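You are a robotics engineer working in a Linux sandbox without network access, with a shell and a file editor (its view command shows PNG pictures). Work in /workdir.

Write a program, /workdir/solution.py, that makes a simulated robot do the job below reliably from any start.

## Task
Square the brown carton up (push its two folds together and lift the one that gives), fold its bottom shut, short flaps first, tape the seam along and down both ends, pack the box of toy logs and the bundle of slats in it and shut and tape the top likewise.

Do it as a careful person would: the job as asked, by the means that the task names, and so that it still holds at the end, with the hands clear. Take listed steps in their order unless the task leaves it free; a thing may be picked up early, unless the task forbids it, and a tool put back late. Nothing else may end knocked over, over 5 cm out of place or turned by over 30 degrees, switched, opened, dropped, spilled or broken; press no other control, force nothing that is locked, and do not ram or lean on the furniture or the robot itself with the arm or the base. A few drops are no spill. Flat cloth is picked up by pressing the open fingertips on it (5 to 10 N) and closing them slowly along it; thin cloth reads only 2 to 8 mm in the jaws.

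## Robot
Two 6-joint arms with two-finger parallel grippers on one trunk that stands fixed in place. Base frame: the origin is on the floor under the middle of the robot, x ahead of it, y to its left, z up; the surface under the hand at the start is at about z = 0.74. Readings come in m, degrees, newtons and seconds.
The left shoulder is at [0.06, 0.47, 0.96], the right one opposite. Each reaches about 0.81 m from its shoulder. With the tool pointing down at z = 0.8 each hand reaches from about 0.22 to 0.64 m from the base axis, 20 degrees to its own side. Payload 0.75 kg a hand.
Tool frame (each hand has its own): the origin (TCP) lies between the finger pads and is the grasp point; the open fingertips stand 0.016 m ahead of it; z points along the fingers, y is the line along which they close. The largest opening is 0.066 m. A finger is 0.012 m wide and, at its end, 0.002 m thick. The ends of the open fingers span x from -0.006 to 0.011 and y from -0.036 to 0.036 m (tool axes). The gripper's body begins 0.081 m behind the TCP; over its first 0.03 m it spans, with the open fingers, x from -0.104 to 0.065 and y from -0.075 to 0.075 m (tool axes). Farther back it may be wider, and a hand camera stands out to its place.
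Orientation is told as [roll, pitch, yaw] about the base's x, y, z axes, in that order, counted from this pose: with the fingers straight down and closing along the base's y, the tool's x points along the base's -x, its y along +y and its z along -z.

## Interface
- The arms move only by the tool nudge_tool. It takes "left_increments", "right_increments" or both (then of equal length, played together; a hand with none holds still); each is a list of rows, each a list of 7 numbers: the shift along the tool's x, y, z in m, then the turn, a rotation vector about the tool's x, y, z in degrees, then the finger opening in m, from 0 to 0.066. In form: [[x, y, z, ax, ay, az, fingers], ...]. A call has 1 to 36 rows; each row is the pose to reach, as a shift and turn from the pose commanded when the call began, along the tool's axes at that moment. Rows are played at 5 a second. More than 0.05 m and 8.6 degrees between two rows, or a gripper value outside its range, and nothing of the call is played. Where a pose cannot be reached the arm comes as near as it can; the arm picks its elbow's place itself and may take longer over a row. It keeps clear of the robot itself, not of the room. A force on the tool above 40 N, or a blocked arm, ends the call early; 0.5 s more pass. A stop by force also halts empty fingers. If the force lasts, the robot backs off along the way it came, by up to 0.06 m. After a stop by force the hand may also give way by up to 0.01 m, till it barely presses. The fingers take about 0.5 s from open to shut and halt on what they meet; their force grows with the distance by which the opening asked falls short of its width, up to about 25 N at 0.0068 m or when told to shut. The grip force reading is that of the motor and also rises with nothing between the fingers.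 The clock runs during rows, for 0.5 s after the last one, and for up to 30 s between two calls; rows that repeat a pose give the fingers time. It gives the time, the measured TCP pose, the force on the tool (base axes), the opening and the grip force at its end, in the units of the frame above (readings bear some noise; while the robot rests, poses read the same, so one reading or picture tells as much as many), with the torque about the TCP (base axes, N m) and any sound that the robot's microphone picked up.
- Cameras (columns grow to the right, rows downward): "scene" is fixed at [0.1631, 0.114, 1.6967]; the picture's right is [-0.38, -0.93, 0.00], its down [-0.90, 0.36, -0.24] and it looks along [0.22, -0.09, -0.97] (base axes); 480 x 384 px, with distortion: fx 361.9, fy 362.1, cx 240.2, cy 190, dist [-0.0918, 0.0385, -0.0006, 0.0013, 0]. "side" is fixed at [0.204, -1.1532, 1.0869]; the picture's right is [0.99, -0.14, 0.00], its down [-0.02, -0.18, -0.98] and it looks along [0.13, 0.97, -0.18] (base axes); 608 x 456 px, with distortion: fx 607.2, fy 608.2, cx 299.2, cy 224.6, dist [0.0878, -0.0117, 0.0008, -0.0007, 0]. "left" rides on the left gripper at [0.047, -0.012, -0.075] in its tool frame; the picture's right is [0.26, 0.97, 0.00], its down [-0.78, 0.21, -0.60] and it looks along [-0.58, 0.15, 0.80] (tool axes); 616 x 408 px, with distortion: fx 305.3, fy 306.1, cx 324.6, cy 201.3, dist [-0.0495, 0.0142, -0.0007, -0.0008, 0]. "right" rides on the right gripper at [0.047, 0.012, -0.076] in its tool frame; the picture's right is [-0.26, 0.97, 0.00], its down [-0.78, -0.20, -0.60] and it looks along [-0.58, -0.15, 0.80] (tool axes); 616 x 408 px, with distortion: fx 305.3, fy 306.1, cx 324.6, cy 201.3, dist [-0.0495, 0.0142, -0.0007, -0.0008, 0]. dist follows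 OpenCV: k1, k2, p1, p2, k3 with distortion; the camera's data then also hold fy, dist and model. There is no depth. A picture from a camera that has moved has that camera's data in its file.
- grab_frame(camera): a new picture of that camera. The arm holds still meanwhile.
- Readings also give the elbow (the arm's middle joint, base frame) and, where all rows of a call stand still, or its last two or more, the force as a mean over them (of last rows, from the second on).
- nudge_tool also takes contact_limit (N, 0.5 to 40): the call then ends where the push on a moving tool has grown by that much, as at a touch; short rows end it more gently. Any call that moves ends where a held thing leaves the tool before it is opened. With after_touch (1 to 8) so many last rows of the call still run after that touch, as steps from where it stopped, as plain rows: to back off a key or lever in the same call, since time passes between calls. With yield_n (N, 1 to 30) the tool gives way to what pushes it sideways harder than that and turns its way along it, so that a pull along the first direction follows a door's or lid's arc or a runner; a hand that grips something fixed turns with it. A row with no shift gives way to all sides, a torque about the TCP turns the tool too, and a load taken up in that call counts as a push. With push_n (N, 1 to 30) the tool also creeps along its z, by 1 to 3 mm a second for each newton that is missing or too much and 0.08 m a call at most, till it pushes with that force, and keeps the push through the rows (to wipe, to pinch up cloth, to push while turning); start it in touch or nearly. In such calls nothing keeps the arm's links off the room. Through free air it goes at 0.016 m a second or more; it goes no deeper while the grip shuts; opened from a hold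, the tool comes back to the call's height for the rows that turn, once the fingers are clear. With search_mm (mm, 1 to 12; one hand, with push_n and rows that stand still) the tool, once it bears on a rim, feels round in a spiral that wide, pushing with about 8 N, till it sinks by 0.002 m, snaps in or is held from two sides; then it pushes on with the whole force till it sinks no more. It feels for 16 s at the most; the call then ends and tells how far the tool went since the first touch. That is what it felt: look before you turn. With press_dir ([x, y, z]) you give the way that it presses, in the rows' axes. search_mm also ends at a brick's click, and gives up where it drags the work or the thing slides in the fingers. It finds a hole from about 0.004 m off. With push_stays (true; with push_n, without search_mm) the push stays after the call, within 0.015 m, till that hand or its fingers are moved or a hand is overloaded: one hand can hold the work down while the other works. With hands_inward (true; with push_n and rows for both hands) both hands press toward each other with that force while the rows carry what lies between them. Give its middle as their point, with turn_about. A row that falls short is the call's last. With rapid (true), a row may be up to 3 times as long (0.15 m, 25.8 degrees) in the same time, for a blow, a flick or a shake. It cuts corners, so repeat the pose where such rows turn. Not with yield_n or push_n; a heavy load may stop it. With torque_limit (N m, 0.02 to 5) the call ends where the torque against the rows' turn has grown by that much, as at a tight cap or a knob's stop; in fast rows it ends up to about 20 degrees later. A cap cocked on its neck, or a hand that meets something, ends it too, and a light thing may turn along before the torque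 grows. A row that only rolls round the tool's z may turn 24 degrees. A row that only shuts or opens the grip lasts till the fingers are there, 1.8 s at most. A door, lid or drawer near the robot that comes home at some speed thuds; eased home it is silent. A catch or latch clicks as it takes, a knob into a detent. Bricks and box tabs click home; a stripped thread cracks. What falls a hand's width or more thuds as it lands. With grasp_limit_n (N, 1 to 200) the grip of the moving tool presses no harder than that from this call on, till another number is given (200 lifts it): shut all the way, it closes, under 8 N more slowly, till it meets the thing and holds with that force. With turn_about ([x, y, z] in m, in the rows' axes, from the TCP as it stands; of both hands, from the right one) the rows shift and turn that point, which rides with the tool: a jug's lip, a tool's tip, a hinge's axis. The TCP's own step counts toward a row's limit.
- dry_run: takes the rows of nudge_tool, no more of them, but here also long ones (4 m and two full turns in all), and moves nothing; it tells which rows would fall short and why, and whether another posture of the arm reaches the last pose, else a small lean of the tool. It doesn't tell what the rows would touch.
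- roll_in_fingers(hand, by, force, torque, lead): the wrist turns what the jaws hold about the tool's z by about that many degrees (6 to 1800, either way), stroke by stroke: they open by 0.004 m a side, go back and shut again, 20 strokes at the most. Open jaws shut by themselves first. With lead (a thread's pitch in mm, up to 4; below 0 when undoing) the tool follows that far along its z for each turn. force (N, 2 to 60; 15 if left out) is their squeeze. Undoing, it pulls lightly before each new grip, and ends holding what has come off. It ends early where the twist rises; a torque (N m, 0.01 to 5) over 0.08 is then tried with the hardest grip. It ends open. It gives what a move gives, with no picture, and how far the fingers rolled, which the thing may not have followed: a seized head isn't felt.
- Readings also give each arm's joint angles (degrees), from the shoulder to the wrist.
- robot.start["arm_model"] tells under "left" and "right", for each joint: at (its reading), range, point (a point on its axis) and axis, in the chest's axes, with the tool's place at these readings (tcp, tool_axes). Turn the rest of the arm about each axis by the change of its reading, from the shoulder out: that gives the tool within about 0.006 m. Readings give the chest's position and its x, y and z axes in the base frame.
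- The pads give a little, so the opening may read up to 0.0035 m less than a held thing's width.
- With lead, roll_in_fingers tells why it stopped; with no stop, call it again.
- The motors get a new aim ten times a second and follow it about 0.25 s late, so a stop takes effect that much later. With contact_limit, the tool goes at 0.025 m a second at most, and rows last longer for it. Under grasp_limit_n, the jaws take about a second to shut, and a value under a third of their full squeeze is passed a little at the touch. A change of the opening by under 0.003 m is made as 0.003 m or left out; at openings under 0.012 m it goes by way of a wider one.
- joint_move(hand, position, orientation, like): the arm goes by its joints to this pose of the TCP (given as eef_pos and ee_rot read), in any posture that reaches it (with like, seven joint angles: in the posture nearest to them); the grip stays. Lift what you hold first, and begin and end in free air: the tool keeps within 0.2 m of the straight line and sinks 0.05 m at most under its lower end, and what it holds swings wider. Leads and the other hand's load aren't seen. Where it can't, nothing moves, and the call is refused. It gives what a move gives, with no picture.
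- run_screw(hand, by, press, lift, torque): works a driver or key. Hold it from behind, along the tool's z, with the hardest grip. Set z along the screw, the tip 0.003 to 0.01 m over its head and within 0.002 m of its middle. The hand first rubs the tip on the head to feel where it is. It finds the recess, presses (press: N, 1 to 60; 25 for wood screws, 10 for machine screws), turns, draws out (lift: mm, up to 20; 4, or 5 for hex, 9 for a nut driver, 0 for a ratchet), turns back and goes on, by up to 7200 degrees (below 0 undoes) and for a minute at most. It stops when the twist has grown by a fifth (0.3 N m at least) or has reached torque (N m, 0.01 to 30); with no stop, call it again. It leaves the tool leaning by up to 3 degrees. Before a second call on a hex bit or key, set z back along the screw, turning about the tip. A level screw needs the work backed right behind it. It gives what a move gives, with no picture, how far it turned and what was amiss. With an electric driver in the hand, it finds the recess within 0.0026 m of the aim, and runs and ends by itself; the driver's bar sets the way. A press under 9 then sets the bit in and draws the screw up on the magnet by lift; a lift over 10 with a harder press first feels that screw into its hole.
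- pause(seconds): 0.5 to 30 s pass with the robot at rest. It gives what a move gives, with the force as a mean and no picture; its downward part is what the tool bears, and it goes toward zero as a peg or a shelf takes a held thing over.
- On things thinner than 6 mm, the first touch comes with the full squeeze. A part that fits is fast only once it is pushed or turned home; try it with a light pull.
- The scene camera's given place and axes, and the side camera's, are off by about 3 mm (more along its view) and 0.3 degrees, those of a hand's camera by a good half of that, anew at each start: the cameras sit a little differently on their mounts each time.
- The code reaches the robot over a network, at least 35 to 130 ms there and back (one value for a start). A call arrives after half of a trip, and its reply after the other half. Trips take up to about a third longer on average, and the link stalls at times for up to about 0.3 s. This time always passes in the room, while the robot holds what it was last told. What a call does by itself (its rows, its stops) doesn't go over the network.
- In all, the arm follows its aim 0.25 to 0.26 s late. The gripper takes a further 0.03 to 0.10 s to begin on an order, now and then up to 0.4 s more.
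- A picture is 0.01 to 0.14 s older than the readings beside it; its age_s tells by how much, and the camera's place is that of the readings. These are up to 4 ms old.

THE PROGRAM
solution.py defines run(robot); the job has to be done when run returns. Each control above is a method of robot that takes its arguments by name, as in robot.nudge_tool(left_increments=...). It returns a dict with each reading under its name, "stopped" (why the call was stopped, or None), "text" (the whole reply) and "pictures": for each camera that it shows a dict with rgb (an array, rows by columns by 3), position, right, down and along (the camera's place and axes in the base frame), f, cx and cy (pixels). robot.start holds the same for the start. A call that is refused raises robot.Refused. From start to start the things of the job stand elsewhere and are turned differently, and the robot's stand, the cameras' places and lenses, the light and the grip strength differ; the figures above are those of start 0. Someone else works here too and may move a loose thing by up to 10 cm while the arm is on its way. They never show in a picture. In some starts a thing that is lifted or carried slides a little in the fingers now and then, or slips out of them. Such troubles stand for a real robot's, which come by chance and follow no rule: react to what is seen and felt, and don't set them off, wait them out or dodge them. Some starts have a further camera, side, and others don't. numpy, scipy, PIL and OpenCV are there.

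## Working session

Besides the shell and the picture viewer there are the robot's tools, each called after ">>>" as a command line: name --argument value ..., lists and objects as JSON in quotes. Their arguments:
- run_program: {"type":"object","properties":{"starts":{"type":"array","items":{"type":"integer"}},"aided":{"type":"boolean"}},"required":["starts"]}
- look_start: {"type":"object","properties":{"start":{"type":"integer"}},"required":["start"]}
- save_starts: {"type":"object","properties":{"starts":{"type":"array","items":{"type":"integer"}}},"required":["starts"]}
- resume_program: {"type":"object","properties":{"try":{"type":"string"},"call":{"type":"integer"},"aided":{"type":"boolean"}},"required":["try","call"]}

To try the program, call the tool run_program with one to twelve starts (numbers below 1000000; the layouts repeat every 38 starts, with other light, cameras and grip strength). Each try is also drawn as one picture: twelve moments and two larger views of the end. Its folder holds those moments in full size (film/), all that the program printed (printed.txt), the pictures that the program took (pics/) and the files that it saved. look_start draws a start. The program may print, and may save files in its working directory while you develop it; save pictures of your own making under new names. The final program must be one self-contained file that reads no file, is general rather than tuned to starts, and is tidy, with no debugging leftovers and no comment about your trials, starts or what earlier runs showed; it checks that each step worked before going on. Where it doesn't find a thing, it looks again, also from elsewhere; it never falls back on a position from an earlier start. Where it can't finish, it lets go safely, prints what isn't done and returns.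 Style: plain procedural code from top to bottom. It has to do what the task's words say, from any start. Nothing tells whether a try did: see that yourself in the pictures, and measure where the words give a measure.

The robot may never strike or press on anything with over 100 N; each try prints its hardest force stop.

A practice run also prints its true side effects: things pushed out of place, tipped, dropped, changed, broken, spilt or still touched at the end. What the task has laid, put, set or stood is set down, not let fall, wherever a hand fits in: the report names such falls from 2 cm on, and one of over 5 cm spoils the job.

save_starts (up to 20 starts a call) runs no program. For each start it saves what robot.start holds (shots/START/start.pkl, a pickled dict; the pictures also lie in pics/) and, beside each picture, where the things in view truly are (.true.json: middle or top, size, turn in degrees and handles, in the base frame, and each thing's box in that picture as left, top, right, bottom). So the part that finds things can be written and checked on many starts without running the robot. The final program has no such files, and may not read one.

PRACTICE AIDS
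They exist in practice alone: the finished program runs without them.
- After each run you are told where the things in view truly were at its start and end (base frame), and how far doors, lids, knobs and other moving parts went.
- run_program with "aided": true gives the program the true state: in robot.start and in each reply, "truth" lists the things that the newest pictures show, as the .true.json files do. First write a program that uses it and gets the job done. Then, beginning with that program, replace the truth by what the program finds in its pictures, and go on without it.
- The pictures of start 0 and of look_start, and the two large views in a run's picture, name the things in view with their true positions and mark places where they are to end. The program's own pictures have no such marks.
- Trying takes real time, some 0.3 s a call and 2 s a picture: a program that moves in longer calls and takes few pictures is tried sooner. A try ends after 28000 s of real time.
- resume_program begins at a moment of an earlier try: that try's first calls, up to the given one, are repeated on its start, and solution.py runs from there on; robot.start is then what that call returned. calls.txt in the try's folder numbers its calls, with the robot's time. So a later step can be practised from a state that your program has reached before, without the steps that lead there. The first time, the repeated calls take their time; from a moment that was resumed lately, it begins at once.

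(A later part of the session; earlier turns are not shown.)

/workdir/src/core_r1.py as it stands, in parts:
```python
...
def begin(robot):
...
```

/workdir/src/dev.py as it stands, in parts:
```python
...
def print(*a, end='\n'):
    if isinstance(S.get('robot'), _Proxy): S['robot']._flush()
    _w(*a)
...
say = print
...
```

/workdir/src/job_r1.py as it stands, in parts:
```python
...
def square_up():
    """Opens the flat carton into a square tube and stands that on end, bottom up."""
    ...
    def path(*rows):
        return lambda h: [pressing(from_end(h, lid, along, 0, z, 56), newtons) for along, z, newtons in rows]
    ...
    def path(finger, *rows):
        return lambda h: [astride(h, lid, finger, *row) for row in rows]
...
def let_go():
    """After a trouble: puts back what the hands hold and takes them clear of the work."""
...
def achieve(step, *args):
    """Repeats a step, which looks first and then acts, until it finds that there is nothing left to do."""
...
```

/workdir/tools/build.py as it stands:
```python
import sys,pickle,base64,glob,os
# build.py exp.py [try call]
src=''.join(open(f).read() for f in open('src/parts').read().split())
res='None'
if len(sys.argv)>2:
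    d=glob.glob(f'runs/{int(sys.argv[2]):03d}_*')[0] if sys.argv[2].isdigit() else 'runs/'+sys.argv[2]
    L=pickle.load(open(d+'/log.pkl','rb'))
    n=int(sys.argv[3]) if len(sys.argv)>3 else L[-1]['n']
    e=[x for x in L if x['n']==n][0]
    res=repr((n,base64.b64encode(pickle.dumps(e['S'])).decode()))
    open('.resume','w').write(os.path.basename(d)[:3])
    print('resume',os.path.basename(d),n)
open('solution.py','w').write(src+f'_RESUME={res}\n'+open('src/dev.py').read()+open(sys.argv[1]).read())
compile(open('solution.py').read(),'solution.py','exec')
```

```bash
cd /workdir && for d in runs/117_*; do echo "$d: $(cat $d/printed.txt | tr '\n' '|' | cut -c1-400)"; done
```

```text
runs/117_start107: The carton is packed, shut and taped.|
runs/117_start112: The carton is packed, shut and taped.|
runs/117_start80: Trouble: stopped in row 5 (right hand): the held thing left the tool; the commanded pose is now the measured one|Trouble: the tape gun isn't to be seen as it should be|Trouble: the tape gun isn't to be seen as it should be|Trouble: the tape gun isn't to be seen as it should be|Trouble: the tape gun isn't to be seen as it should be|Trouble: the tape gun isn't to be seen as it should be|Trouble: the
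runs/117_start81: The carton is packed, shut and taped.|
runs/117_start82: The carton is packed, shut and taped.|
runs/117_start83: The carton is packed, shut and taped.|
runs/117_start84: The carton is packed, shut and taped.|
runs/117_start85: The carton is packed, shut and taped.|
runs/117_start86: Trouble: the left arm falls short|Trouble: the left arm falls short|Trouble: the left arm falls short|Trouble while letting go: the left arm falls short|Trouble while letting go: the left arm falls short|Trouble while letting go: the left arm falls short|Trouble: the left arm falls short|Trouble while letting go: the left arm falls short|Trouble while letting go: the left arm falls short|Trouble w
runs/117_start87: The carton is packed, shut and taped.|
runs/117_start88: Trouble: stopped in row 9 (right hand): the held thing left the tool; the commanded pose is now the measured one|The carton is packed, shut and taped.|
runs/117_start89: The carton is packed, shut and taped.|
```

View /workdir/runs/117_start86/film.png

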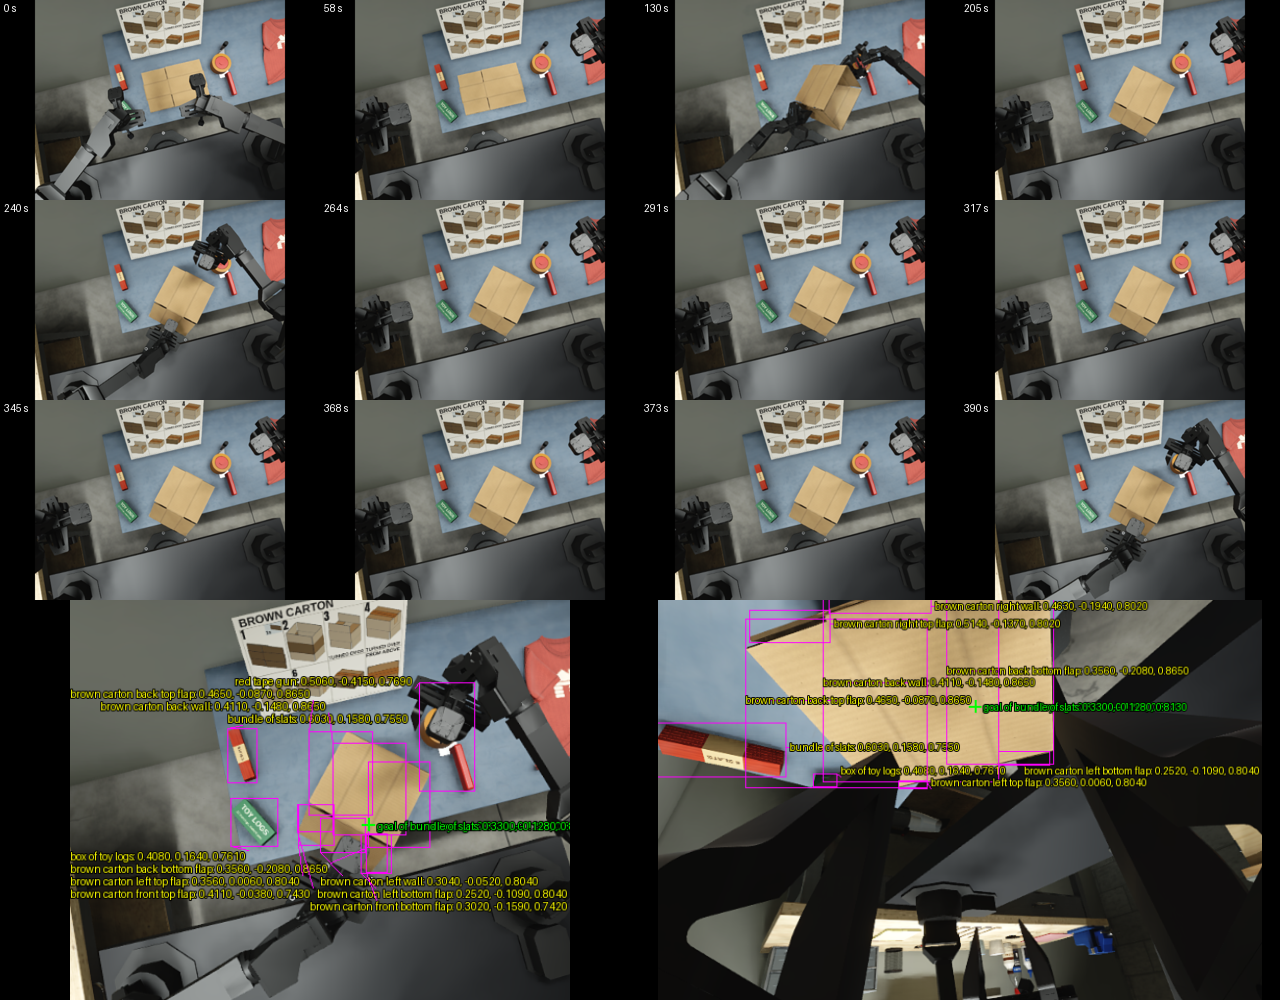

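View /workdir/runs/117_start80/film.png

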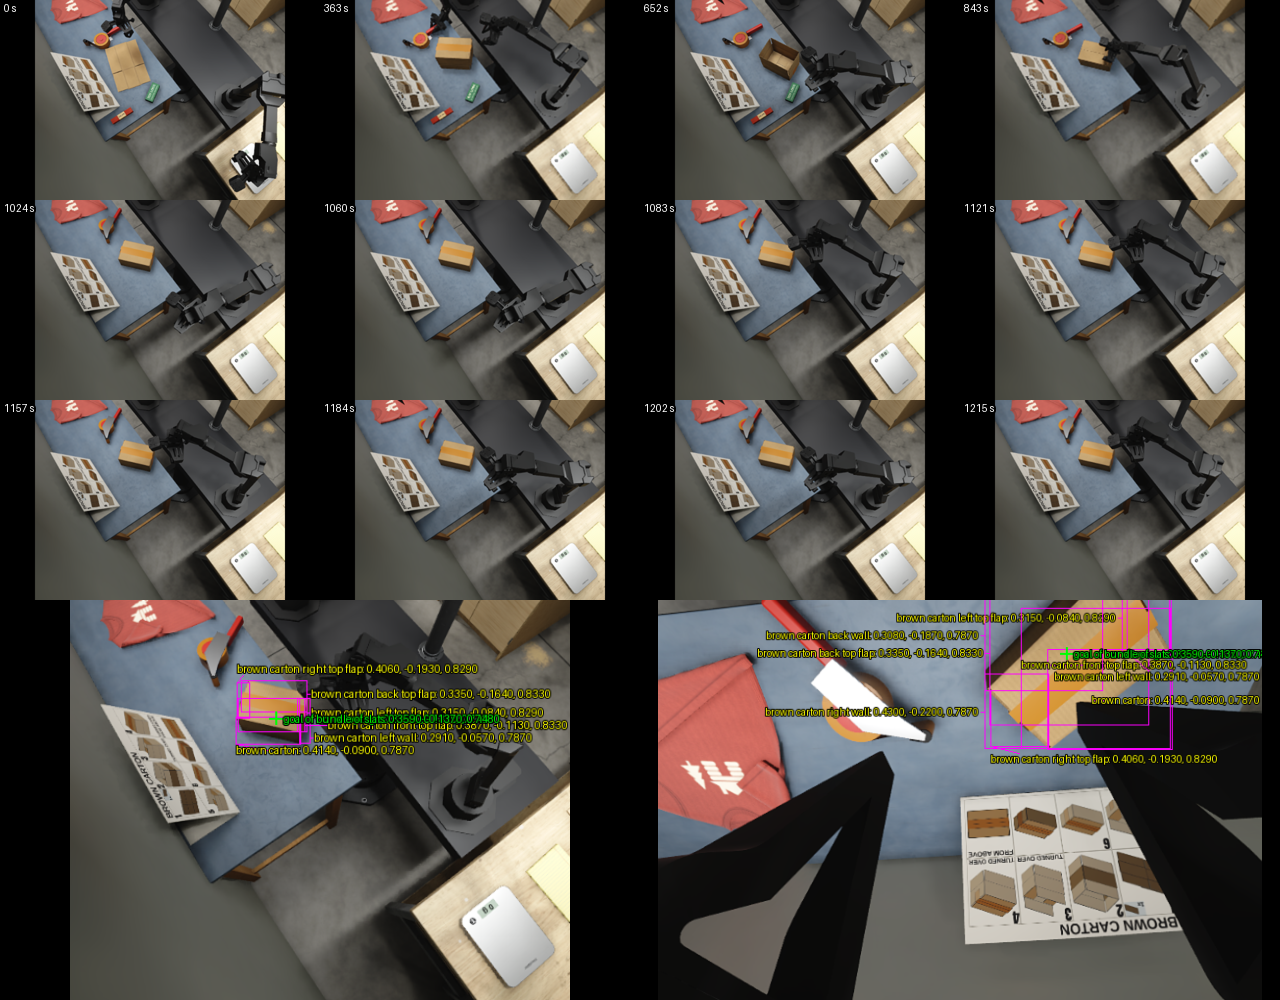

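```bash
cd /workdir && sed -n 55,135p runs/117_start86/calls.txt | cut -c1-200; ls runs/117_start86 runs/117_start86/pics | head -40
```

```text
55 78.3 s nudge_tool
56 80.6 s nudge_tool
57 88.3 s nudge_tool
58 90.7 s nudge_tool
59 96.2 s nudge_tool
60 101.8 s nudge_tool
61 102.9 s nudge_tool
62 105.1 s nudge_tool
63 105.9 s joint_move
64 107.6 s nudge_tool
65 107.7 s grab_frame
66 107.7 s grab_frame
67 107.8 s grab_frame
68 114.1 s joint_move
69 115.2 s nudge_tool
70 118.5 s nudge_tool
71 118.5 s grab_frame
72 118.6 s grab_frame
73 118.6 s grab_frame
74 120.8 s nudge_tool
75 122.8 s nudge_tool
76 129.8 s nudge_tool
77 133.8 s nudge_tool
78 135.5 s nudge_tool
79 139.4 s joint_move
80 140.7 s nudge_tool
81 141.4 s joint_move
82 147.0 s nudge_tool
83 147.1 s grab_frame
84 147.1 s grab_frame
85 147.2 s grab_frame
86 149.3 s joint_move
87 149.3 s grab_frame
88 149.4 s grab_frame
89 149.5 s grab_frame
90 153.3 s nudge_tool
91 155.8 s nudge_tool
92 155.8 s grab_frame
93 155.9 s grab_frame
94 155.9 s grab_frame
95 157.8 s nudge_tool
96 161.1 s nudge_tool
97 165.7 s nudge_tool
98 168.2 s nudge_tool
99 168.9 s joint_move
100 170.5 s nudge_tool
101 171.3 s joint_move
102 171.3 s grab_frame
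103 171.4 s grab_frame
104 171.4 s grab_frame
105 173.6 s joint_move
106 174.3 s joint_move
107 174.3 s grab_frame
108 174.4 s grab_frame
109 174.4 s grab_frame
110 175.5 s joint_move
111 176.3 s joint_move
112 176.3 s grab_frame
113 176.4 s grab_frame
114 176.4 s grab_frame
115 177.3 s joint_move
116 178.2 s joint_move
117 178.3 s grab_frame
118 178.3 s grab_frame
119 178.4 s grab_frame
120 179.3 s joint_move
121 180.1 s joint_move
122 180.1 s grab_frame
123 180.2 s grab_frame
124 180.2 s grab_frame
125 183.4 s nudge_tool
126 185.5 s nudge_tool
127 185.5 s grab_frame
128 185.6 s grab_frame
129 185.6 s grab_frame
130 187.4 s nudge_tool
131 190.8 s nudge_tool
132 195.4 s nudge_tool
133 197.8 s nudge_tool
134 198.6 s joint_move
135 200.3 s nudge_tool
runs/117_start86:
calls.txt
film
film.png
pics
printed.txt
solution.py

runs/117_start86/pics:
000_left.json
000_left.png
000_right.json
000_right.png
000_scene.json
000_scene.png
000_side.json
000_side.png
003_scene.json
003_scene.png
005_left.json
005_left.png
008_left.json
008_left.png
010_left.json
010_left.png
013_left.json
013_left.png
016_right.json
016_right.png
019_right.json
019_right.png
021_right.json
021_right.png
024_right.json
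024_right.png
029_scene.json
029_scene.png
030_left.json
030_left.png
031_right.json
```

```bash
cd /workdir && cat src/core.py
```

```text
"""Squares a flat carton up, shuts and tapes its bottom, packs the toy logs and the slats, and shuts and tapes its top.

Poses are (position, axes) in the base frame, in m. Places on the carton are in mm, angles in degrees, forces in N.
"""
from collections import namedtuple
from itertools import product

import cv2
import numpy as np
from scipy.optimize import minimize
from scipy.spatial.transform import Rotation as Rot

# ---- The arms ----

HANDS = ("left", "right")
CAMERAS = ("scene", *HANDS)
SIDE = {"left": -1, "right": 1}
X, Y, UP = np.eye(3)
TOOL_DOWN = np.diag([-1.0, 1.0, -1.0])
TOOL_IN_WRIST = np.array([[0.0, 0.0, 1.0], [0.0, 1.0, 0.0], [-1.0, 0.0, 0.0]])
UPPER_ARM, UPPER_BEND, FOREARM, HAND = 0.3059, 11.23, 0.3, 0.1997
JOINT_LOW = np.array([-175, -104, 13, -173, -103, -173])
JOINT_HIGH = np.array([175, 69, 176, 173, 124, 173])
NEUTRAL = (10.0, -5.0, 95.0, 0.0, 80.0, 0.0)
OPEN = 0.066
FINGER_POINTS = np.array([(0.0025 + x * (0.0055 + 0.38 * up), y * (0.035 + 0.2 * up), 0.016 - up)
                          for up in np.linspace(0, 0.068, 12) for x in (-1, 1) for y in (-1, -0.7, 0.7, 1)])
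BODY_POINTS = np.array([(x, y, z) for xs, ys, zs in (((0.064,), (-0.03, 0, 0.03), (-0.06,)),
                                                     ((-0.03, 0.03), (-0.075, -0.025, 0.025, 0.075), (-0.081, -0.14)),
                                                     ((-0.104, -0.07, 0.065), (-0.025, 0.025), (-0.078, -0.115)),
                                                     ((-0.035, 0.035), (-0.035, 0.035), (-0.2,)))
                        for x in xs for y in ys for z in zs])
HAND_POINTS = np.vstack([FINGER_POINTS, BODY_POINTS])
# For each joint: its play from friction, and how it gives under the arm's weight, the tape gun's weight and a push.
SLACK = np.array([0.17, 0.3, 0.48, 0.15, 0.27, 0.2])
SAG = np.array([[0, 0, 0], [1.055, 0.754, 0.181], [0, 0.401, 0.035], [0, 0, 0.545], [0, 0, 0.29], [0, 0, 0]])
LOAD_SAG = np.array([0, 1.15, 0.5, 3.5, 2.3, 3.0])
SOFTNESS = np.array([0.26, 0.3, 0.18, 0.7, 0.2, 3.0])
DECK = (np.array([0, 0, 0.655]), np.eye(3), np.array([0.384, 1.3, 0.4]))
# All that has been read, seen and commanded so far.
S = {}


class Unfinished(Exception):
    """A step can't go on as planned."""


def unit(v):
    return np.asarray(v, float) / np.linalg.norm(v)


def turn(axis, degrees):
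    return cv2.Rodrigues(unit(axis) * np.radians(degrees))[0]


def level(heading):
    return np.array([np.cos(np.radians(heading)), np.sin(np.radians(heading)), 0.0])


def heading_of(v):
    return float(np.degrees(np.arctan2(v[1], v[0])))


def wrap(angle, period=360):
    return (angle + period / 2) % period - period / 2


def aim(heading, dip, roll=0.0):
    """Tool axes with the fingers pointing along heading, dip degrees below the horizon."""
    return turn(UP, heading) @ turn(Y, dip - 90) @ TOOL_DOWN @ turn(UP, roll)


def shoulder(h):
    return np.array([0.06, -0.47 * SIDE[h], 0.96])


def links(h, q):
    """The axes of the six joints, the directions of upper arm, forearm and hand, and the tool's axes."""
    s = SIDE[h]
    waist = turn(UP, s * q[0])
    fore = waist @ turn(Y, q[1] + q[2] - 90) @ turn(X, s * q[3])
    hand = fore @ turn(Y, q[4]) @ turn(X, s * q[5])
    joints = np.array([s * UP, waist[:, 1], waist[:, 1], s * fore[:, 0], fore[:, 1], s * hand[:, 0]])
    return joints, np.array([waist @ turn(Y, q[1] + UPPER_BEND) @ UP, fore[:, 0], hand[:, 0]]), hand @ TOOL_IN_WRIST


def forward(h, q):
    _, limbs, axes = links(h, q)
    return shoulder(h) + np.array([UPPER_ARM, FOREARM, HAND]) @ limbs, axes


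def sag(h, q):
    """By how many degrees each joint gives under the weight of the arm and of what the hand carries."""
    joints, limbs, axes = links(h, q)
    levers = SAG @ limbs
    if S["load"][h] is not None:
        from_wrist = HAND * limbs[2] + axes @ S["load"][h]
        from_elbow = from_wrist + FOREARM * limbs[1]
        from_shoulder = from_elbow + UPPER_ARM * limbs[0]
        levers += LOAD_SAG[:, None] * np.array([from_shoulder] * 2 + [from_elbow] + [from_wrist] * 3)
    return np.sum(joints * np.cross(UP, levers), axis=1)


def strain(h, q, push):
    """By how many degrees each joint has to be led on for the tool to push with the given force."""
    joints, limbs, _ = links(h, q)
    levers = np.cumsum((np.array([[UPPER_ARM], [FOREARM], [HAND]]) * limbs)[::-1], axis=0)[[2, 2, 1, 0, 0, 0]]
    return SOFTNESS * np.sum(joints * np.cross(levers, push), axis=1)


def inverse(h, p, axes, near):
    """Joint angles for a tool pose, nearest to the given ones; None if the arm is too short."""
    s = SIDE[h]
    w = p - HAND * axes[:, 2] - shoulder(h)
    d = np.linalg.norm(w)
    if d >= UPPER_ARM + FOREARM:
        return None
    lift = np.degrees(np.arcsin(w[2] / d) + np.arccos((UPPER_ARM ** 2 + d * d - FOREARM ** 2) / (2 * UPPER_ARM * d)))
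    bend = np.degrees(np.arccos((UPPER_ARM ** 2 + FOREARM ** 2 - d * d) / (2 * UPPER_ARM * FOREARM)))
    arm = [s * heading_of(w), 90 - lift - UPPER_BEND, 180 - bend + UPPER_BEND]
    m = (turn(UP, s * arm[0]) @ turn(Y, arm[1] + arm[2] - 90)).T @ axes @ TOOL_IN_WRIST.T
    a, b, c = np.degrees([np.arctan2(m[1, 0], -m[2, 0]), np.arccos(np.clip(m[0, 0], -1, 1)), np.arctan2(m[0, 1], m[0, 2])])
    ways = [np.array(arm + [s * a, b, s * c]), np.array(arm + [s * a + 180, -b, s * c + 180])]
    ways = sorted((near + wrap(q - near) for q in ways), key=lambda q: np.abs(q - near).sum())
    return ways[0] if within(h, ways[0]) or abs(near[4]) > 20 else wrap(ways[1])


def note(reply):
    """Keeps a reply's readings, with the tool poses corrected by the joints' offsets."""
    for h in HANDS:
        if h + "_eef_pos" in reply:
            axes = Rot.from_euler("xyz", reply[h + "_ee_rot"], degrees=True).as_matrix() @ TOOL_DOWN
            S["read"][h] = (np.array(reply[h + "_eef_pos"]), axes)
            S["joints"][h] = np.delete(reply[h + "_joint angles"], 2)
            S["at"][h] = true_pose(h, S["read"][h], S["joints"][h], S["offset"][h])
            S["force"][h] = np.array(reply[h + "_ft_force"])
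            S["width"][h] = reply[h + "_gripper_width"]
    S["rips"] += reply.get("heard", "").count("rip")
    S["views"] = None
    return reply


def true_pose(h, read, joints, offset):
    (p0, r0), (p1, r1) = forward(h, joints), forward(h, joints + offset)
    return read[0] + p1 - p0, r1 @ r0.T @ read[1]


def begin(robot):
    S.update(robot=robot, read={}, at={}, joints={}, force={}, width={}, rips=0, things=dict(deck=[DECK]), places={}, cast={},
             packed=[], way_back=None, mount={camera: np.zeros(6) for camera in CAMERAS},
             offset={h: np.zeros(6) for h in HANDS}, lead={h: np.zeros(6) for h in HANDS},
             grip={h: OPEN for h in HANDS}, push={h: np.zeros(3) for h in HANDS}, load={h: None for h in HANDS})
    note(robot.start)
    S["sent"] = dict(S["read"])
    S["goal"] = dict(S["joints"])
    S["cmd"] = dict(S["at"])


def set_offsets(h, offset):
    S["goal"][h] = S["goal"][h] + offset - S["offset"][h]
    S["offset"][h] = np.array(offset, float)
    S["cmd"][h] = forward(h, S["goal"][h])
    S["at"][h] = true_pose(h, S["read"][h], S["joints"][h], S["offset"][h])


def between(a, b, t):
    swing = Rot.from_matrix(a[1].T @ b[1]).as_rotvec()
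    return (a[0] + (b[0] - a[0]) * t, a[1] @ Rot.from_rotvec(swing * t).as_matrix(),
            *(u + (v - u) * t for u, v in zip(a[2:], b[2:])))


def gap(a, b):
    return np.linalg.norm(b[0] - a[0]), np.degrees(Rot.from_matrix(a[1].T @ b[1]).magnitude())


def within(h, q):
    return q is not None and np.all(JOINT_LOW < q - S["offset"][h]) and np.all(q - S["offset"][h] < JOINT_HIGH)


def plan_rows(h, poses):
    """Turns true poses into rows of (joints, lead against the joints' friction, pose to send, opening)."""
    q, lead, rows = S["goal"][h], S["lead"][h], []
    for p, axes, grip, push in poses:
        new = inverse(h, p, axes, q)
        if not within(h, new):
            raise Unfinished(f"the {h} hand can't reach {np.round(p, 3)}")
        give = sag(h, new)
        slack = SLACK + np.eye(6)[1] * 0.6 * abs(give[1])
        lead = np.clip(lead + 8 * (new - q), -slack, slack)
        q = new
        rows.append((q, lead, forward(h, q - S["offset"][h] - give + lead + strain(h, q, push)), grip, push))
    return rows


def play(rows):
    """Plays planned rows and keeps track of where the command lies afterwards."""
    for k in range(0, len(next(iter(rows.values()))), 36):
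        part = {h: r[k:k + 36] for h, r in rows.items()}
        args = {}
        for h, r in part.items():
            p0, r0 = S["sent"][h]
            args[h + "_increments"] = [
                [*map(float, r0.T @ (p - p0)), *map(float, Rot.from_matrix(r0.T @ axes).as_rotvec(degrees=True)),
                 float(np.clip(grip, 0, OPEN))] for _, _, (p, axes), grip, _ in r]
        reply = note(S["robot"].nudge_tool(**args))
        behind = max(gap(S["at"][h], forward(h, r[-1][0]))[0] for h, r in part.items())
        short = [h for h in part if any(key.startswith(h + " hand out of reach") for key in reply)]
        if reply["stopped"] or short and behind > 0.011:
            for h in HANDS if reply["stopped"] else part:
                rest_at(h, S["joints"][h] + S["offset"][h])
            S["grip"].update({h: r[0][3] for h, r in part.items()})
            raise Unfinished(reply["stopped"] or f"the {short[0]} arm falls short")
        for h, r in part.items():
            S["goal"][h], S["lead"][h], S["sent"][h], S["grip"][h], S["push"][h] = r[-1]
            S["cmd"][h] = forward(h, S["goal"][h])
            S["goal"][h] = inverse(h, *S["cmd"][h], S["joints"][h] + S["offset"][h])
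        for h in short:
            rest_at(h, S["joints"][h] + S["offset"][h])


def rest_at(h, q):
    """Notes that the command lies where it holds the arm at these true joint angles."""
    S["goal"][h], S["cmd"][h], S["sent"][h] = q, forward(h, q), forward(h, q - S["offset"][h] - sag(h, q))
    S["lead"][h], S["push"][h] = np.zeros(6), np.zeros(3)


def move(left=None, right=None, step=0.03, swing=7.0):
    """Takes one or both hands along straight lines through (position, axes[, opening[, push]]) poses."""
    paths = {h: [p] if isinstance(p, tuple) else list(p) for h, p in zip(HANDS, (left, right)) if p is not None}
    last = {h: (*S["cmd"][h], S["grip"][h], S["push"][h]) for h in paths}
    poses = {h: [] for h in paths}
    for k in range(max(map(len, paths.values()))):
        goal = {}
        for h, path in paths.items():
            w = path[min(k, len(path) - 1)]
            w = (*w, None, np.zeros(3)) if len(w) == 2 else (*w, np.zeros(3))[:4]
            goal[h] = tuple(old if new is None else np.asarray(new, float) for old, new in zip(last[h], w))
        n = max(int(max(np.divide(gap(last[h], goal[h]), (step, swing)).max(),
                        np.linalg.norm(goal[h][3] - last[h][3]) / 8) - 1e-6) + 1 for h in paths)
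        for h in paths:
            poses[h] += [between(last[h], goal[h], (i + 1) / n) for i in range(n)]
        last = goal
    rows = {h: plan_rows(h, poses[h]) for h in paths}
    for h in rows:
        sent = [S["sent"][h]] + [row[2] for row in rows[h]]
        if step > 0.002 and any(d > 0.048 or a > 8.4 for d, a in map(gap, sent, sent[1:])):
            return move(left, right, 0.7 * step, 0.7 * swing)
    play(rows)


def follow(h, q, poses):
    """The joint angles along a path begun in posture q, or None where a joint leaves its range or has to race."""
    way, last = [q], poses[0]
    for pose in poses[1:]:
        d, a = gap(last, pose)
        n = int(max(d / 0.02, a / 6)) + 1
        for i in range(n):
            way.append(inverse(h, *between(last[:2], pose[:2], (i + 1) / n), way[-1]))
            if not within(h, way[-1]) or np.abs(way[-1] - way[-2]).max() > 45:
                return None
        last = pose
    return np.array(way)


def posture(h, poses, spare=0.5):
    """The joint angles at the first pose from which the arm gets through the others best, or None."""
    q = inverse(h, *poses[0][:2], np.zeros(6))
    options = []
    for start in [] if q is None else (q, wrap(q * [1, 1, 1, 1, -1, 1] + [0, 0, 0, 180, 0, 180])):
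        way = follow(h, start, poses) if within(h, start) else None
        if way is not None:
            room = np.minimum(way - S["offset"][h] - JOINT_LOW, JOINT_HIGH - way + S["offset"][h])
            if room.min() > spare:
                cost = np.abs(start - S["goal"][h]).max() - 8 * min(room[:, 3:].min(), 25) + 60 * (start[4] < 0)
                options.append((cost, start))
    return min(options, key=lambda option: option[0])[1] if options else None


def reaches(h, poses, spare=0.5):
    return posture(h, poses, spare) is not None


def first_reachable(h, paths, spare):
    for path in paths:
        if reaches(h, path, spare):
            return path
    raise Unfinished(f"the {h} hand can't get to its work")


def glide(h, q):
    """Turns all joints evenly to these angles."""
    steps = int(np.abs(q - S["goal"][h]).max() / 6) + 2
    move(**{h: [forward(h, angles) for angles in np.linspace(S["goal"][h], q, steps)[1:]]}, step=0.04, swing=8)


def swing_to(h, q):
    """Takes an arm by its joints to these joint angles; tells whether the robot found a way."""
    p, axes = forward(h, q - S["offset"][h] - sag(h, q))
    try:
        reply = note(S["robot"].joint_move(
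            hand=h, position=p.tolist(), like=np.insert(q, 2, 0).tolist(),
            orientation=Rot.from_matrix(axes @ TOOL_DOWN).as_euler("xyz", degrees=True).tolist()))
    except S["robot"].Refused:
        return False
    if reply["stopped"]:
        for hand in HANDS:
            rest_at(hand, S["joints"][hand] + S["offset"][hand])
        raise Unfinished(reply["stopped"])
    rest_at(h, q)
    return True


def jump(h, *poses):
    """Takes a hand through free air to the first pose, in a posture that suits the ones to follow."""
    q = posture(h, poses)
    if q is None:
        raise Unfinished(f"the {h} hand can't reach {np.round(poses[0][0], 3)} and go on from there")
    way = follow(h, S["goal"][h], [S["cmd"][h], poses[0]])
    if way is not None and np.abs(way[-1] - q).max() < 1 and np.abs(np.diff(way, axis=0)).max() < 20:
        move(**{h: poses[0]}, step=0.04, swing=8)
    elif swing_to(h, q) or swing_to(h, np.array(NEUTRAL)) and swing_to(h, q):
        move(**{h: poses[0]})
    else:
        raise Unfinished(f"the {h} arm finds no way to {np.round(poses[0][0], 3)}")


def lower(h, pose):
    """Lets a hand sink gently to a pose, or to just above what it meets on the last centimetre."""
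    move(**{h: shifted(pose, UP * 0.01)}, step=0.008)
    free = S["force"][h][2]
    for height in (0.008, 0.006, 0.004, 0.002, 0):
        move(**{h: shifted(pose, UP * height)})
        if S["force"][h][2] > free + 9:
            return move(**{h: shifted(pose, UP * (height + 0.0015))})


def hand_points(poses):
    return np.concatenate([pose[0] + HAND_POINTS @ pose[1].T for pose in poses])


def clearance(points, *without):
    """How near the points come to the things that have been seen."""
    return min((np.abs((points - centre) @ axes) - size / 2).max(axis=1).min()
               for name, boxes in S["things"].items() if name not in without for centre, axes, size in boxes)


def at(point, axes, part, *opening):
    """The tool pose that brings a part of the hand, given in the tool's axes, to a point."""
    return (point - axes @ part, axes, *opening)


def where(h, part):
    return S["at"][h][0] + S["at"][h][1] @ part


def shifted(pose, by):
    return (pose[0] + by, *pose[1:])


def pressing(pose, newtons):
    return (*pose[:3], -UP * newtons)


def both(path, **options):
    """Moves both hands along the path that a function gives for each."""
    move(**{h: path(h) for h in HANDS}, **options)
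```

```bash
cd /workdir && ls runs/117_start86/pics | grep scene.png | head -30 | tr '\n' ' '; python3 - <<'E'
from PIL import Image
import glob
fs=[f'runs/117_start86/pics/{n}' for n in ('065_scene.png','071_scene.png','083_scene.png','092_scene.png','102_scene.png','127_scene.png','084_left.png','085_right.png','104_right.png')]
import os
ims=[Image.open(f).convert('RGB').resize((480,384)) for f in fs if os.path.exists(f)]
W=Image.new('RGB',(1440,384*3))
for i,m in enumerate(ims): W.paste(m,(480*(i%3),384*(i//3)))
W.save('v/f86.png'); print(len(ims))
E
ls runs/117_start86/film; grep -n "" runs/117_start80/calls.txt | sed -n '1p;$p'
```

```text
000_scene.png 003_scene.png 029_scene.png 035_scene.png 045_scene.png 051_scene.png 080_scene.png 087_scene.png 102_scene.png 106_scene.png 111_scene.png 122_scene.png 127_scene.png 132_scene.png 137_scene.png 142_scene.png 147_scene.png 158_scene.png 163_scene.png 167_scene.png 171_scene.png 175_scene.png 180_scene.png 194_scene.png 198_scene.png 202_scene.png 206_scene.png 210_scene.png 215_scene.png 230_scene.png 3
00_0s.png
01_58s.png
02_130s.png
03_205s.png
04_240s.png
05_264s.png
06_291s.png
07_317s.png
08_345s.png
09_368s.png
10_373s.png
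11_390s.png
1:1 2.2 s nudge_tool
777:777 1215.3 s nudge_tool
```

View /workdir/v/f86.png

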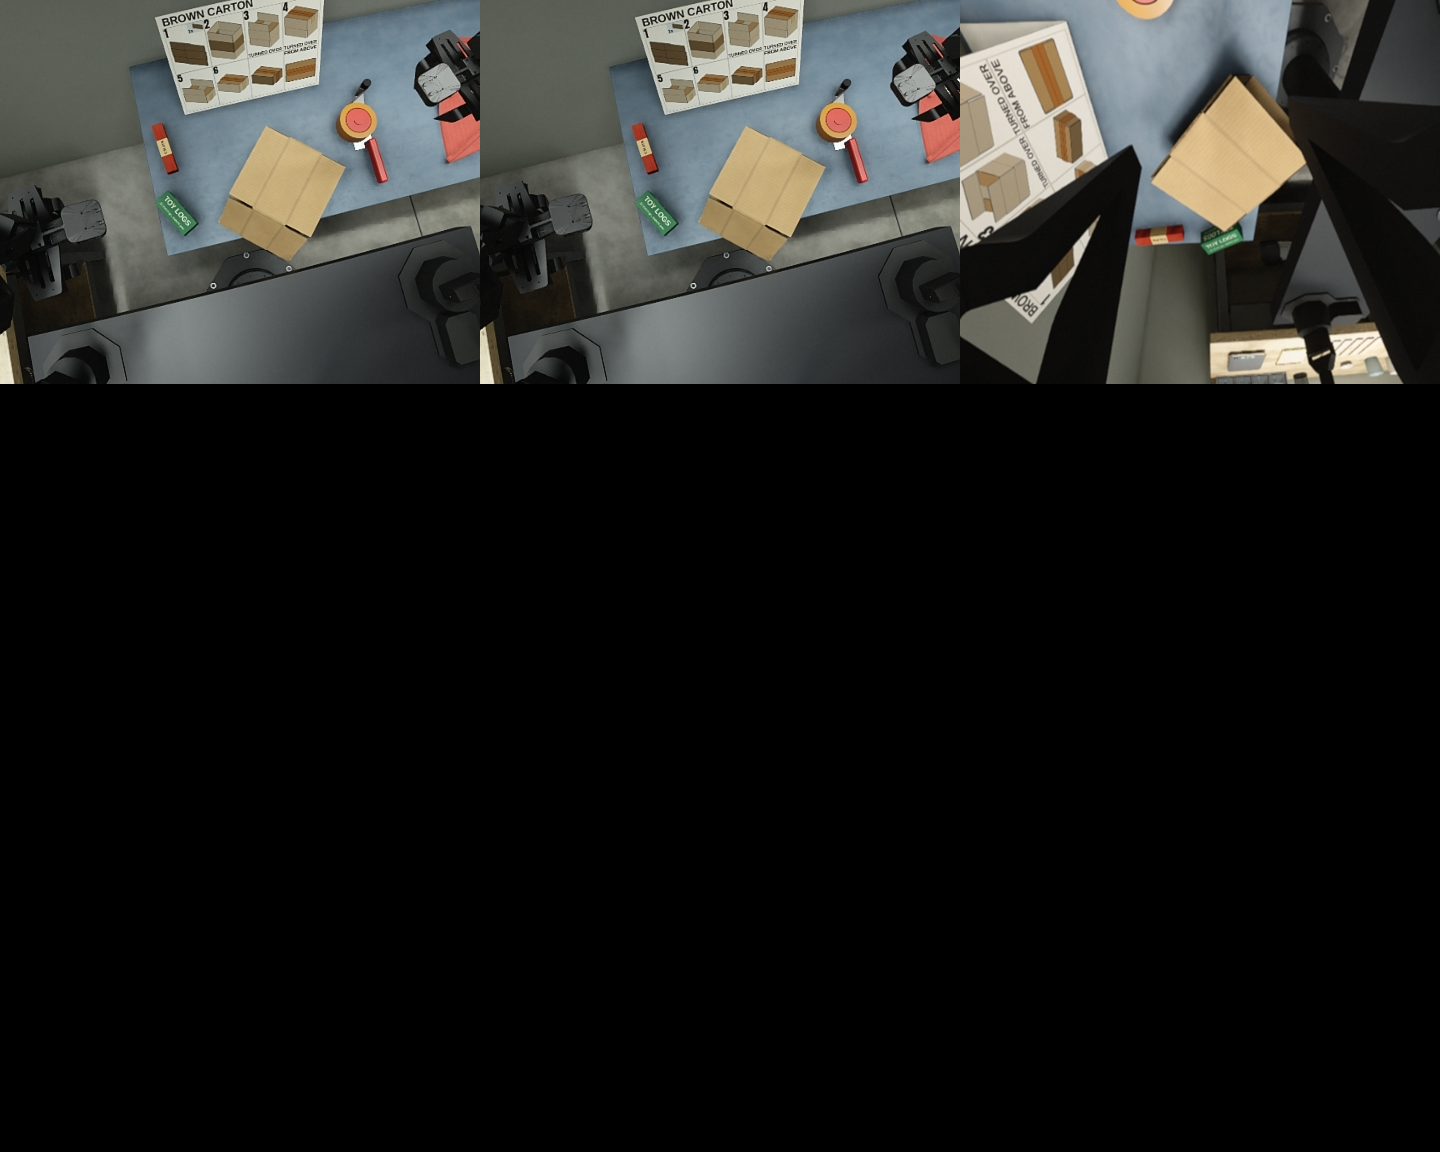

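```bash
cd /workdir && cat src/find.py
```

```text
# ---- Finding things ----

TABLE = 0.74
TABLE_CELLS = np.dstack([*np.meshgrid(np.linspace(0.15, 0.8, 131), np.linspace(-0.62, 0.38, 201), indexing="ij"),
                         np.full((131, 201), TABLE)])
MATERIALS = ("card", "red", "green", "paper")
LOGS, SLATS, GUN = "box of toy logs", "bundle of slats", "tape gun"
SIZES = {LOGS: (0.125, 0.052, 0.042), SLATS: (0.15, 0.032, 0.03)}
# How high the upper creases are, in mm, with the carton standing on its open top flaps and on its shut bottom.
INVERTED, UPRIGHT = 162, 92
FLAP_ANGLES = ((0, 0, 0), (-16, -16, 0), (0, 0, 55), (16, 16, 87), (50, 50, 87), (90, 90, 90))
Carton = namedtuple("Carton", "point heading wall flaps parts")


def ramp(x, low, high):
    return np.clip((x - low) / (high - low), 0, 1)


def tints(rgb):
    """How warm, how green and how bright each pixel is."""
    smooth = cv2.GaussianBlur(rgb.astype(np.float32), (0, 0), 0.6)
    r, g, b = np.moveaxis(np.log(smooth + 4), -1, 0)
    return r - b, g - (r + b) / 2, smooth.max(axis=-1)


def note_casts(views):
    """Learns from the blue table how each camera tinges its pictures."""
    for view in views:
        warm, green, bright = (rectify(view, image, TABLE_CELLS[34:80, 20:160]) for image in tints(view["rgb"]))
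        plain = (bright > 0.35 * np.percentile(bright, 95)) & (np.abs(green) < 0.12)
        plain &= warm < np.percentile(warm[plain], 20) + 0.1
        S["cast"][view["camera"]] = np.median(warm[plain]), np.median(green[plain])


def materials(view):
    """How much each pixel looks like the table and like each of the materials, from 0 to 1."""
    if "materials" not in view:
        warm, green, bright = tints(view["rgb"])
        warm, green = warm - S["cast"][view["camera"]][0], green - S["cast"][view["camera"]][1]
        view["materials"] = dict(table=ramp(warm, 0.28, 0.1) * ramp(np.abs(green), 0.16, 0.08) * ramp(bright, 25, 45),
                                 card=ramp(warm, 0.4, 0.62) * ramp(green, -0.1, -0.02) * ramp(bright, 18, 30),
                                 paper=ramp(warm, 0.15, 0.3) * ramp(green, -0.1, -0.02) * ramp(bright, 50, 80),
                                 red=ramp(warm, 0.35, 0.6) * ramp(green, -0.06, -0.16) * ramp(bright, 14, 24),
                                 green=ramp(warm, 0.6, 0.4) * ramp(green, 0.12, 0.24) * ramp(bright, 14, 24))
        for corners in view["robot"]:
            cv2.fillConvexPoly(view["materials"]["table"], cv2.convexHull(project(view, corners).astype(np.int32)), 0)
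    return view["materials"]


def evidence(view, material):
    """How much each pixel speaks for or against a part of that material covering it; the rarer red counts for more."""
    if material not in view:
        shares = materials(view)
        others = sum(shares[name] for name in MATERIALS[:3] if name != material)
        votes = 1.15 * shares[material] - 0.85 * shares["table"] - 0.35 * np.minimum(others, 1) - 0.15
        view[material] = votes * (2.5 if material == "red" else 1)
    return view[material]


def block(xs, ys, zs):
    return np.array([(x, y, z) for x in xs for y in ys for z in zs]) / 1000


def drum(x, y, radius, zs):
    return np.array([(x, y, z) + radius * level(angle) for angle in range(0, 360, 18) for z in zs]) / 1000


def placed(parts, point, axes):
    return [(material, point + corners @ axes.T) for material, corners in parts]


def on_table(parts, x, y, heading):
    return placed(parts, np.array([x, y, TABLE]), turn(UP, heading))


# A thing is a list of convex parts (material, corners), given in its own axes.
GUN_PARTS = [("red", block((-61, 66), (-12, 10), (-17, 17))), ("card", drum(132, 24, 55, (-24, 24))),
             ("red", drum(132, 24, 37, (23, 25))),
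             ("card", np.array([(x, y, z) for x, y in ((180, 51), (240, -29)) for z in (-24, 24)]) / 1000)]
PARTS = {LOGS: [("green", block((-62.5, 62.5), (-26, 26), (0, 42)))],
         SLATS: [(material, block(xs, (-16, 16), (0, 30)))
                 for material, xs in (("red", (-75, -25)), ("paper", (-25, 25)), ("red", (25, 75)))],
         GUN: placed(GUN_PARTS, UP * 0.029, np.eye(3))}
# The boxes (middle, turn, size) that the hands stay clear of.
BOUNDS = {**{name: [((0, 0, 0), 0, size)] for name, size in SIZES.items()},
          GUN: [((0.01, 0, -0.005), 0, (0.142, 0.024, 0.048)), ((0.164, -0.015, 0), 0, (0.168, 0.066, 0.058)),
                *(((0.132, 0.024, 0), by, (0.106, 0.044, 0.052)) for by in range(0, 180, 45))]}


def tube_parts(wall):
    """The carton on its side, its short walls risen to that angle."""
    cos, sin, _ = level(wall)
    half, lean, height = 105 + 3 * sin, 140 * cos, 8 + 138 * sin
    ring = [(half, 2), (half - lean, height), (-half - lean, height), (-half, 2)]
    return [("card", np.array([(x, y, z) for x, z in (ring[k - 1], ring[k]) for y in (-115.5, 115.5)]) / 1000)
            for k in range(4)]


def carton_parts(top, wall, front, back, ends):
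    """The carton on end, its walls that high, its upper flaps turned in by these angles."""
    short = 73 * level(wall)
    ring = [108 * X + short, -108 * X + short, -108 * X - short, 108 * X - short]
    parts = [np.array(ring) + 4 * UP] if top == UPRIGHT else []
    for a, b, angle in zip(ring, ring[1:] + ring[:1], (front, ends, back, ends)):
        flap = 71 * (level(angle)[0] * UP + level(angle)[1] * unit(np.cross(UP, b - a)))
        parts += [np.array([a, b, a + top * UP, b + top * UP]), np.array([a, b, a + flap, b + flap]) + top * UP]
    return [("card", corners / 1000) for corners in parts]


def silhouette(view, parts):
    """The materials that the parts would show, numbered from 1, in a window of the picture; and that window."""
    pixels = [project(view, corners) for _, corners in parts]
    size = np.array(view["rgb"].shape[1::-1])
    low = np.clip(np.concatenate(pixels).min(axis=0) - 12, 0, size - 1).astype(int)
    high = np.clip(np.concatenate(pixels).max(axis=0) + 12, low + 1, size).astype(int)
    picture = np.zeros((high - low)[::-1], np.uint8)
    for k in np.argsort([-np.linalg.norm(corners.mean(axis=0) - view["place"][0]) for _, corners in parts]):
        hull = cv2.convexHull(((pixels[k] - low) * 16).astype(np.int32))
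        cv2.fillConvexPoly(picture, hull, 1 + MATERIALS.index(parts[k][0]), shift=4)
    return picture, np.s_[low[1]:high[1], low[0]:high[0]]


def search(views, parts, headings, near=None):
    """The few places on the table (x, y, heading), near a point if one is given, where all of the parts get most votes."""
    rng, planes, probes, best = np.random.default_rng(0), {}, [], []
    for material, corners in parts:
        points = rng.dirichlet(np.full(len(corners), 2 / len(corners)), 60 // len(parts)) @ corners
        probes.append([(point[:2], (material, round(point[2] / 0.02) * 0.02)) for point in points])
    for material, z in {key for part in probes for _, key in part}:
        planes[material, z] = sum(rectify(view, evidence(view, material), TABLE_CELLS + UP * z) for view in views)
    too_far = near is not None and np.linalg.norm(TABLE_CELLS - near, axis=-1) > 0.125
    for heading in headings:
        to_cells = turn(UP, heading)[:2, :2] / 0.005
        votes = [np.mean([np.roll(planes[key], -np.round(to_cells @ xy).astype(int), (0, 1)) for xy, key in part], axis=0)
                 for part in probes]
        votes = np.mean(votes, axis=0) + np.min(votes, axis=0) - 100 * too_far
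        best.append((votes.max(), *TABLE_CELLS.reshape(-1, 3)[votes.argmax(), :2], heading))
    return [row[1:] for row in sorted(best, reverse=True)[:5]]


def match(views, parts):
    """How much the pictures speak for the parts being there."""
    total = 0
    for view in views:
        picture, window = silhouette(view, parts)
        total += sum(evidence(view, material)[window][picture == 1 + MATERIALS.index(material)].sum() for material in dict(parts))
    return total


def fit(views, build, starts, steps, spread):
    """The values for which the parts that build makes of them match the pictures best, sought from the best starts."""
    def cost(x, start):
        return 20 * np.sum((x * steps / spread) ** 2) - match(views, build(*(start + x * steps)))
    results, steps = [], np.array(steps, float)
    for start in sorted(np.array(starts, float), key=lambda start: cost(0, start))[:3]:
        x = np.zeros(len(start))
        for size in (1, -0.4):
            simplex = x + np.vstack([0 * x, size * np.eye(len(x))])
            x = minimize(cost, x, (start,), "Nelder-Mead", options=dict(initial_simplex=simplex, xatol=0.04, fatol=20)).x
        results.append((cost(x, start), start + x * steps))
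    return min(results, key=lambda result: result[0])[1]


def borne_out(views, parts):
    """Whether one camera at least shows the parts in their colours, with no bare table on them and no more of them beside."""
    rows = []
    for view in views:
        picture, window = silhouette(view, parts)
        shares = {name: share[window] for name, share in materials(view).items()}
        own = min(shares[name][picture == 1 + MATERIALS.index(name)].sum() / (np.sum(picture == 1 + MATERIALS.index(name)) + 20)
                  for name in dict(parts))
        rim = (cv2.dilate(picture, np.ones((15, 15))) > 0) & (cv2.dilate(picture, np.ones((7, 7))) == 0)
        rows.append([(picture > 0).sum(), own, shares["table"][picture > 0].sum(), rim.sum(), shares[parts[0][0]][rim].sum()])
    area, own, bare, rim, beside = np.transpose(rows)
    S["_agree"] = np.array(rows)
    return own.max() > 0.6 and bare.sum() < 0.1 * area.sum() and beside.sum() < 0.2 * rim.sum()


def locate(views, parts, headings, last=None):
    """Where on the table (x, y, heading) a thing of known shape is most likely to be, near its last place if that is given."""
    starts = search(views, parts, headings, last and last[0]) + ([(*last[0][:2], last[1])] if last else [])
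    return fit(views, lambda *place: on_table(parts, *place), starts, [0.008, 0.008, 5], np.inf)


def find_thing(views, name):
    """The middle of one of the goods or of the gun's handle and its heading, or None."""
    for last in [S["places"][name], None] if name in S["places"] else [None]:
        x, y, heading = locate(views, PARTS[name], range(-90, 270 if name == GUN else 90, 10), last)
        if borne_out(views, on_table(PARTS[name], x, y, heading)):
            return np.array([x, y, TABLE + (0.029 if name == GUN else SIZES[name][2] / 2)]), heading


def find_carton(views, top=None):
    """The carton as it lies on its side or, given the height of its walls, as it stands; or None."""
    def parts(*form):
        return carton_parts(top, *form) if top else tube_parts(*form)

    def build(x, y, heading, *form):
        return on_table(parts(*form), x, y, heading)
    forms = [(88, *angles) for angles in FLAP_ANGLES] if top else [(2,), (30,), (60,), (85,)]
    steps, spread = ([0.01, 0.01, 5, 6, 8, 8, 8], [1, 1, 360, 6, 4, 4, 4]) if top else ([0.01, 0.01, 5, 8], [1, 1, 360, 20])
    headings = range(40, 220 if top else 141, 10)
    values = fit(views, build, [(*place, *form) for form in forms for place in search(views, parts(*form), headings)], steps, spread)
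    if top:
        values = fit(views, build, [(*values[:3], *form) for form in forms], steps, spread)
    if borne_out(views, build(*values)):
        return Carton(np.array([*values[:2], TABLE]), values[2], values[3], values[4:], parts(*values[3:]))


def find_lying(views, box):
    """The carton if it lies on a long wall rather than stands on end, else None."""
    shapes = [[("card", block((-110, 110), (-half, half), (0, height)))] for half, height in ((82, 149), (75, 163))]
    places = [locate(views, parts, [box[1]], box) for parts in shapes]
    lying, standing = (match(views, on_table(parts, *place)) for parts, place in zip(shapes, places))
    S["_agree"] = lying - standing
    if lying > standing - 600:
        return Carton(np.array([*places[0][:2], TABLE]), places[0][2], 90, None, shapes[0])


def seek(what, find, *args):
    """Looks for a thing from the usual posture and, if need be, from others."""
    for lookout in LOOKOUTS:
        found = find(survey(lookout), *args)
        if found is not None:
            return found
    raise Unfinished(f"the {what} isn't to be seen as it should be")


def seek_carton(top=None):
    S["carton"] = seek("carton", find_carton, top)
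    return S["carton"]


def note_thing(name, found):
    """Keeps the place of a thing and boxes round it, for the hands to stay clear of."""
    point, axes = found[0], turn(UP, found[1])
    S["places"][name] = found
    S["things"][name] = [(point + axes @ middle, axes @ turn(UP, by), np.array(size)) for middle, by, size in BOUNDS[name]]
    return found


def table_front(views):
    """Where the table begins, ahead of the robot."""
    blue = np.median([rectify(view, materials(view)["table"], TABLE_CELLS[:50, 20:160]) for view in views], axis=0).mean(axis=1)
    rise = np.convolve(np.pad(blue, 4, "edge"), np.repeat([1, 0, -1], [4, 1, 4]), "valid")
    return TABLE_CELLS[rise.argmax(), 0, 0]


def seen_inside(views, box, name):
    """Whether the colour of one of the goods shows through the mouth of the carton."""
    material, areas = PARTS[name][0][0], []
    mouth = on_table([(material, block((-92, 92), (-58, 58), (UPRIGHT + 60,)))], *box[0][:2], box[1])
    for view in views:
        picture, window = silhouette(view, mouth)
        pixel = np.linalg.norm(view["place"][0] - box[0] - UP * 0.05) / view["lens"][0, 0]
        areas.append(materials(view)[material][window][picture > 0].sum() * pixel ** 2)
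    S["_agree"] = np.array(areas)
    return max(areas) > 0.025 ** 2


def looks_shut(view, lid):
    """Whether the long flaps meet, so that the dark inside doesn't show between them."""
    points = np.array([[spot(lid, along, across, 2) for across in range(-56, 57, 4)] for along in range(-28, 29, 7)])
    bright = np.median(rectify(view, tints(view["rgb"])[2], points), axis=0)
    S["_agree"] = np.sort(bright[6:-6])[2] / np.percentile([*bright[:6], *bright[-6:]], 30)
    return np.sort(bright[6:-6])[2] > 0.8 * np.percentile([*bright[:6], *bright[-6:]], 30)


def tape_contrast(view, lid, places):
    """How much warmer the line of the seam looks than the card beside it, at these (along, height) places."""
    points = np.array([[spot(lid, along, across, height) for across in (-44, -38, -32, -14, -7, 0, 7, 14, 32, 38, 44)]
                       for along, height in places])
    near, middle, far = (np.median(part, axis=1) for part in np.split(rectify(view, tints(view["rgb"])[0], points), [3, 8], axis=1))
    return np.median([middle - near, middle - far, 0 * middle], axis=0)


def taped_share(views, lid):
    """Along how much of the seam one of the pictures shows tape."""
    seam = [(along, 2) for along in range(-99, 100, 9)]
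    return np.mean(np.abs([tape_contrast(view, lid, seam) for view in views]).max(axis=0) > 0.15)
```

```bash
cd /workdir && cat > exp/s3.py <<'E'
def experiment(robot):
    begin(robot)
    achieve(get_bearings)
    for k in range(5):
        try:
            if square_up(): return say('DONE')
        except Unfinished as e:
            say('Trouble', e); let_go()
E
python3 tools/build.py exp/s3.py; python3 - <<'E'
from PIL import Image
import glob,os
fs=['runs/117_start86/pics/'+n for n in ('051_scene.png','080_scene.png','087_scene.png')]+['runs/117_start86/film/02_130s.png']
ims=[Image.open(f).convert('RGB').resize((600,480)) for f in fs if os.path.exists(f)]
W=Image.new('RGB',(1200,960))
for i,m in enumerate(ims): W.paste(m,(600*(i%2),480*(i//2)))
W.save('v/f86.png'); print(len(ims))
E
```

```text
4
```

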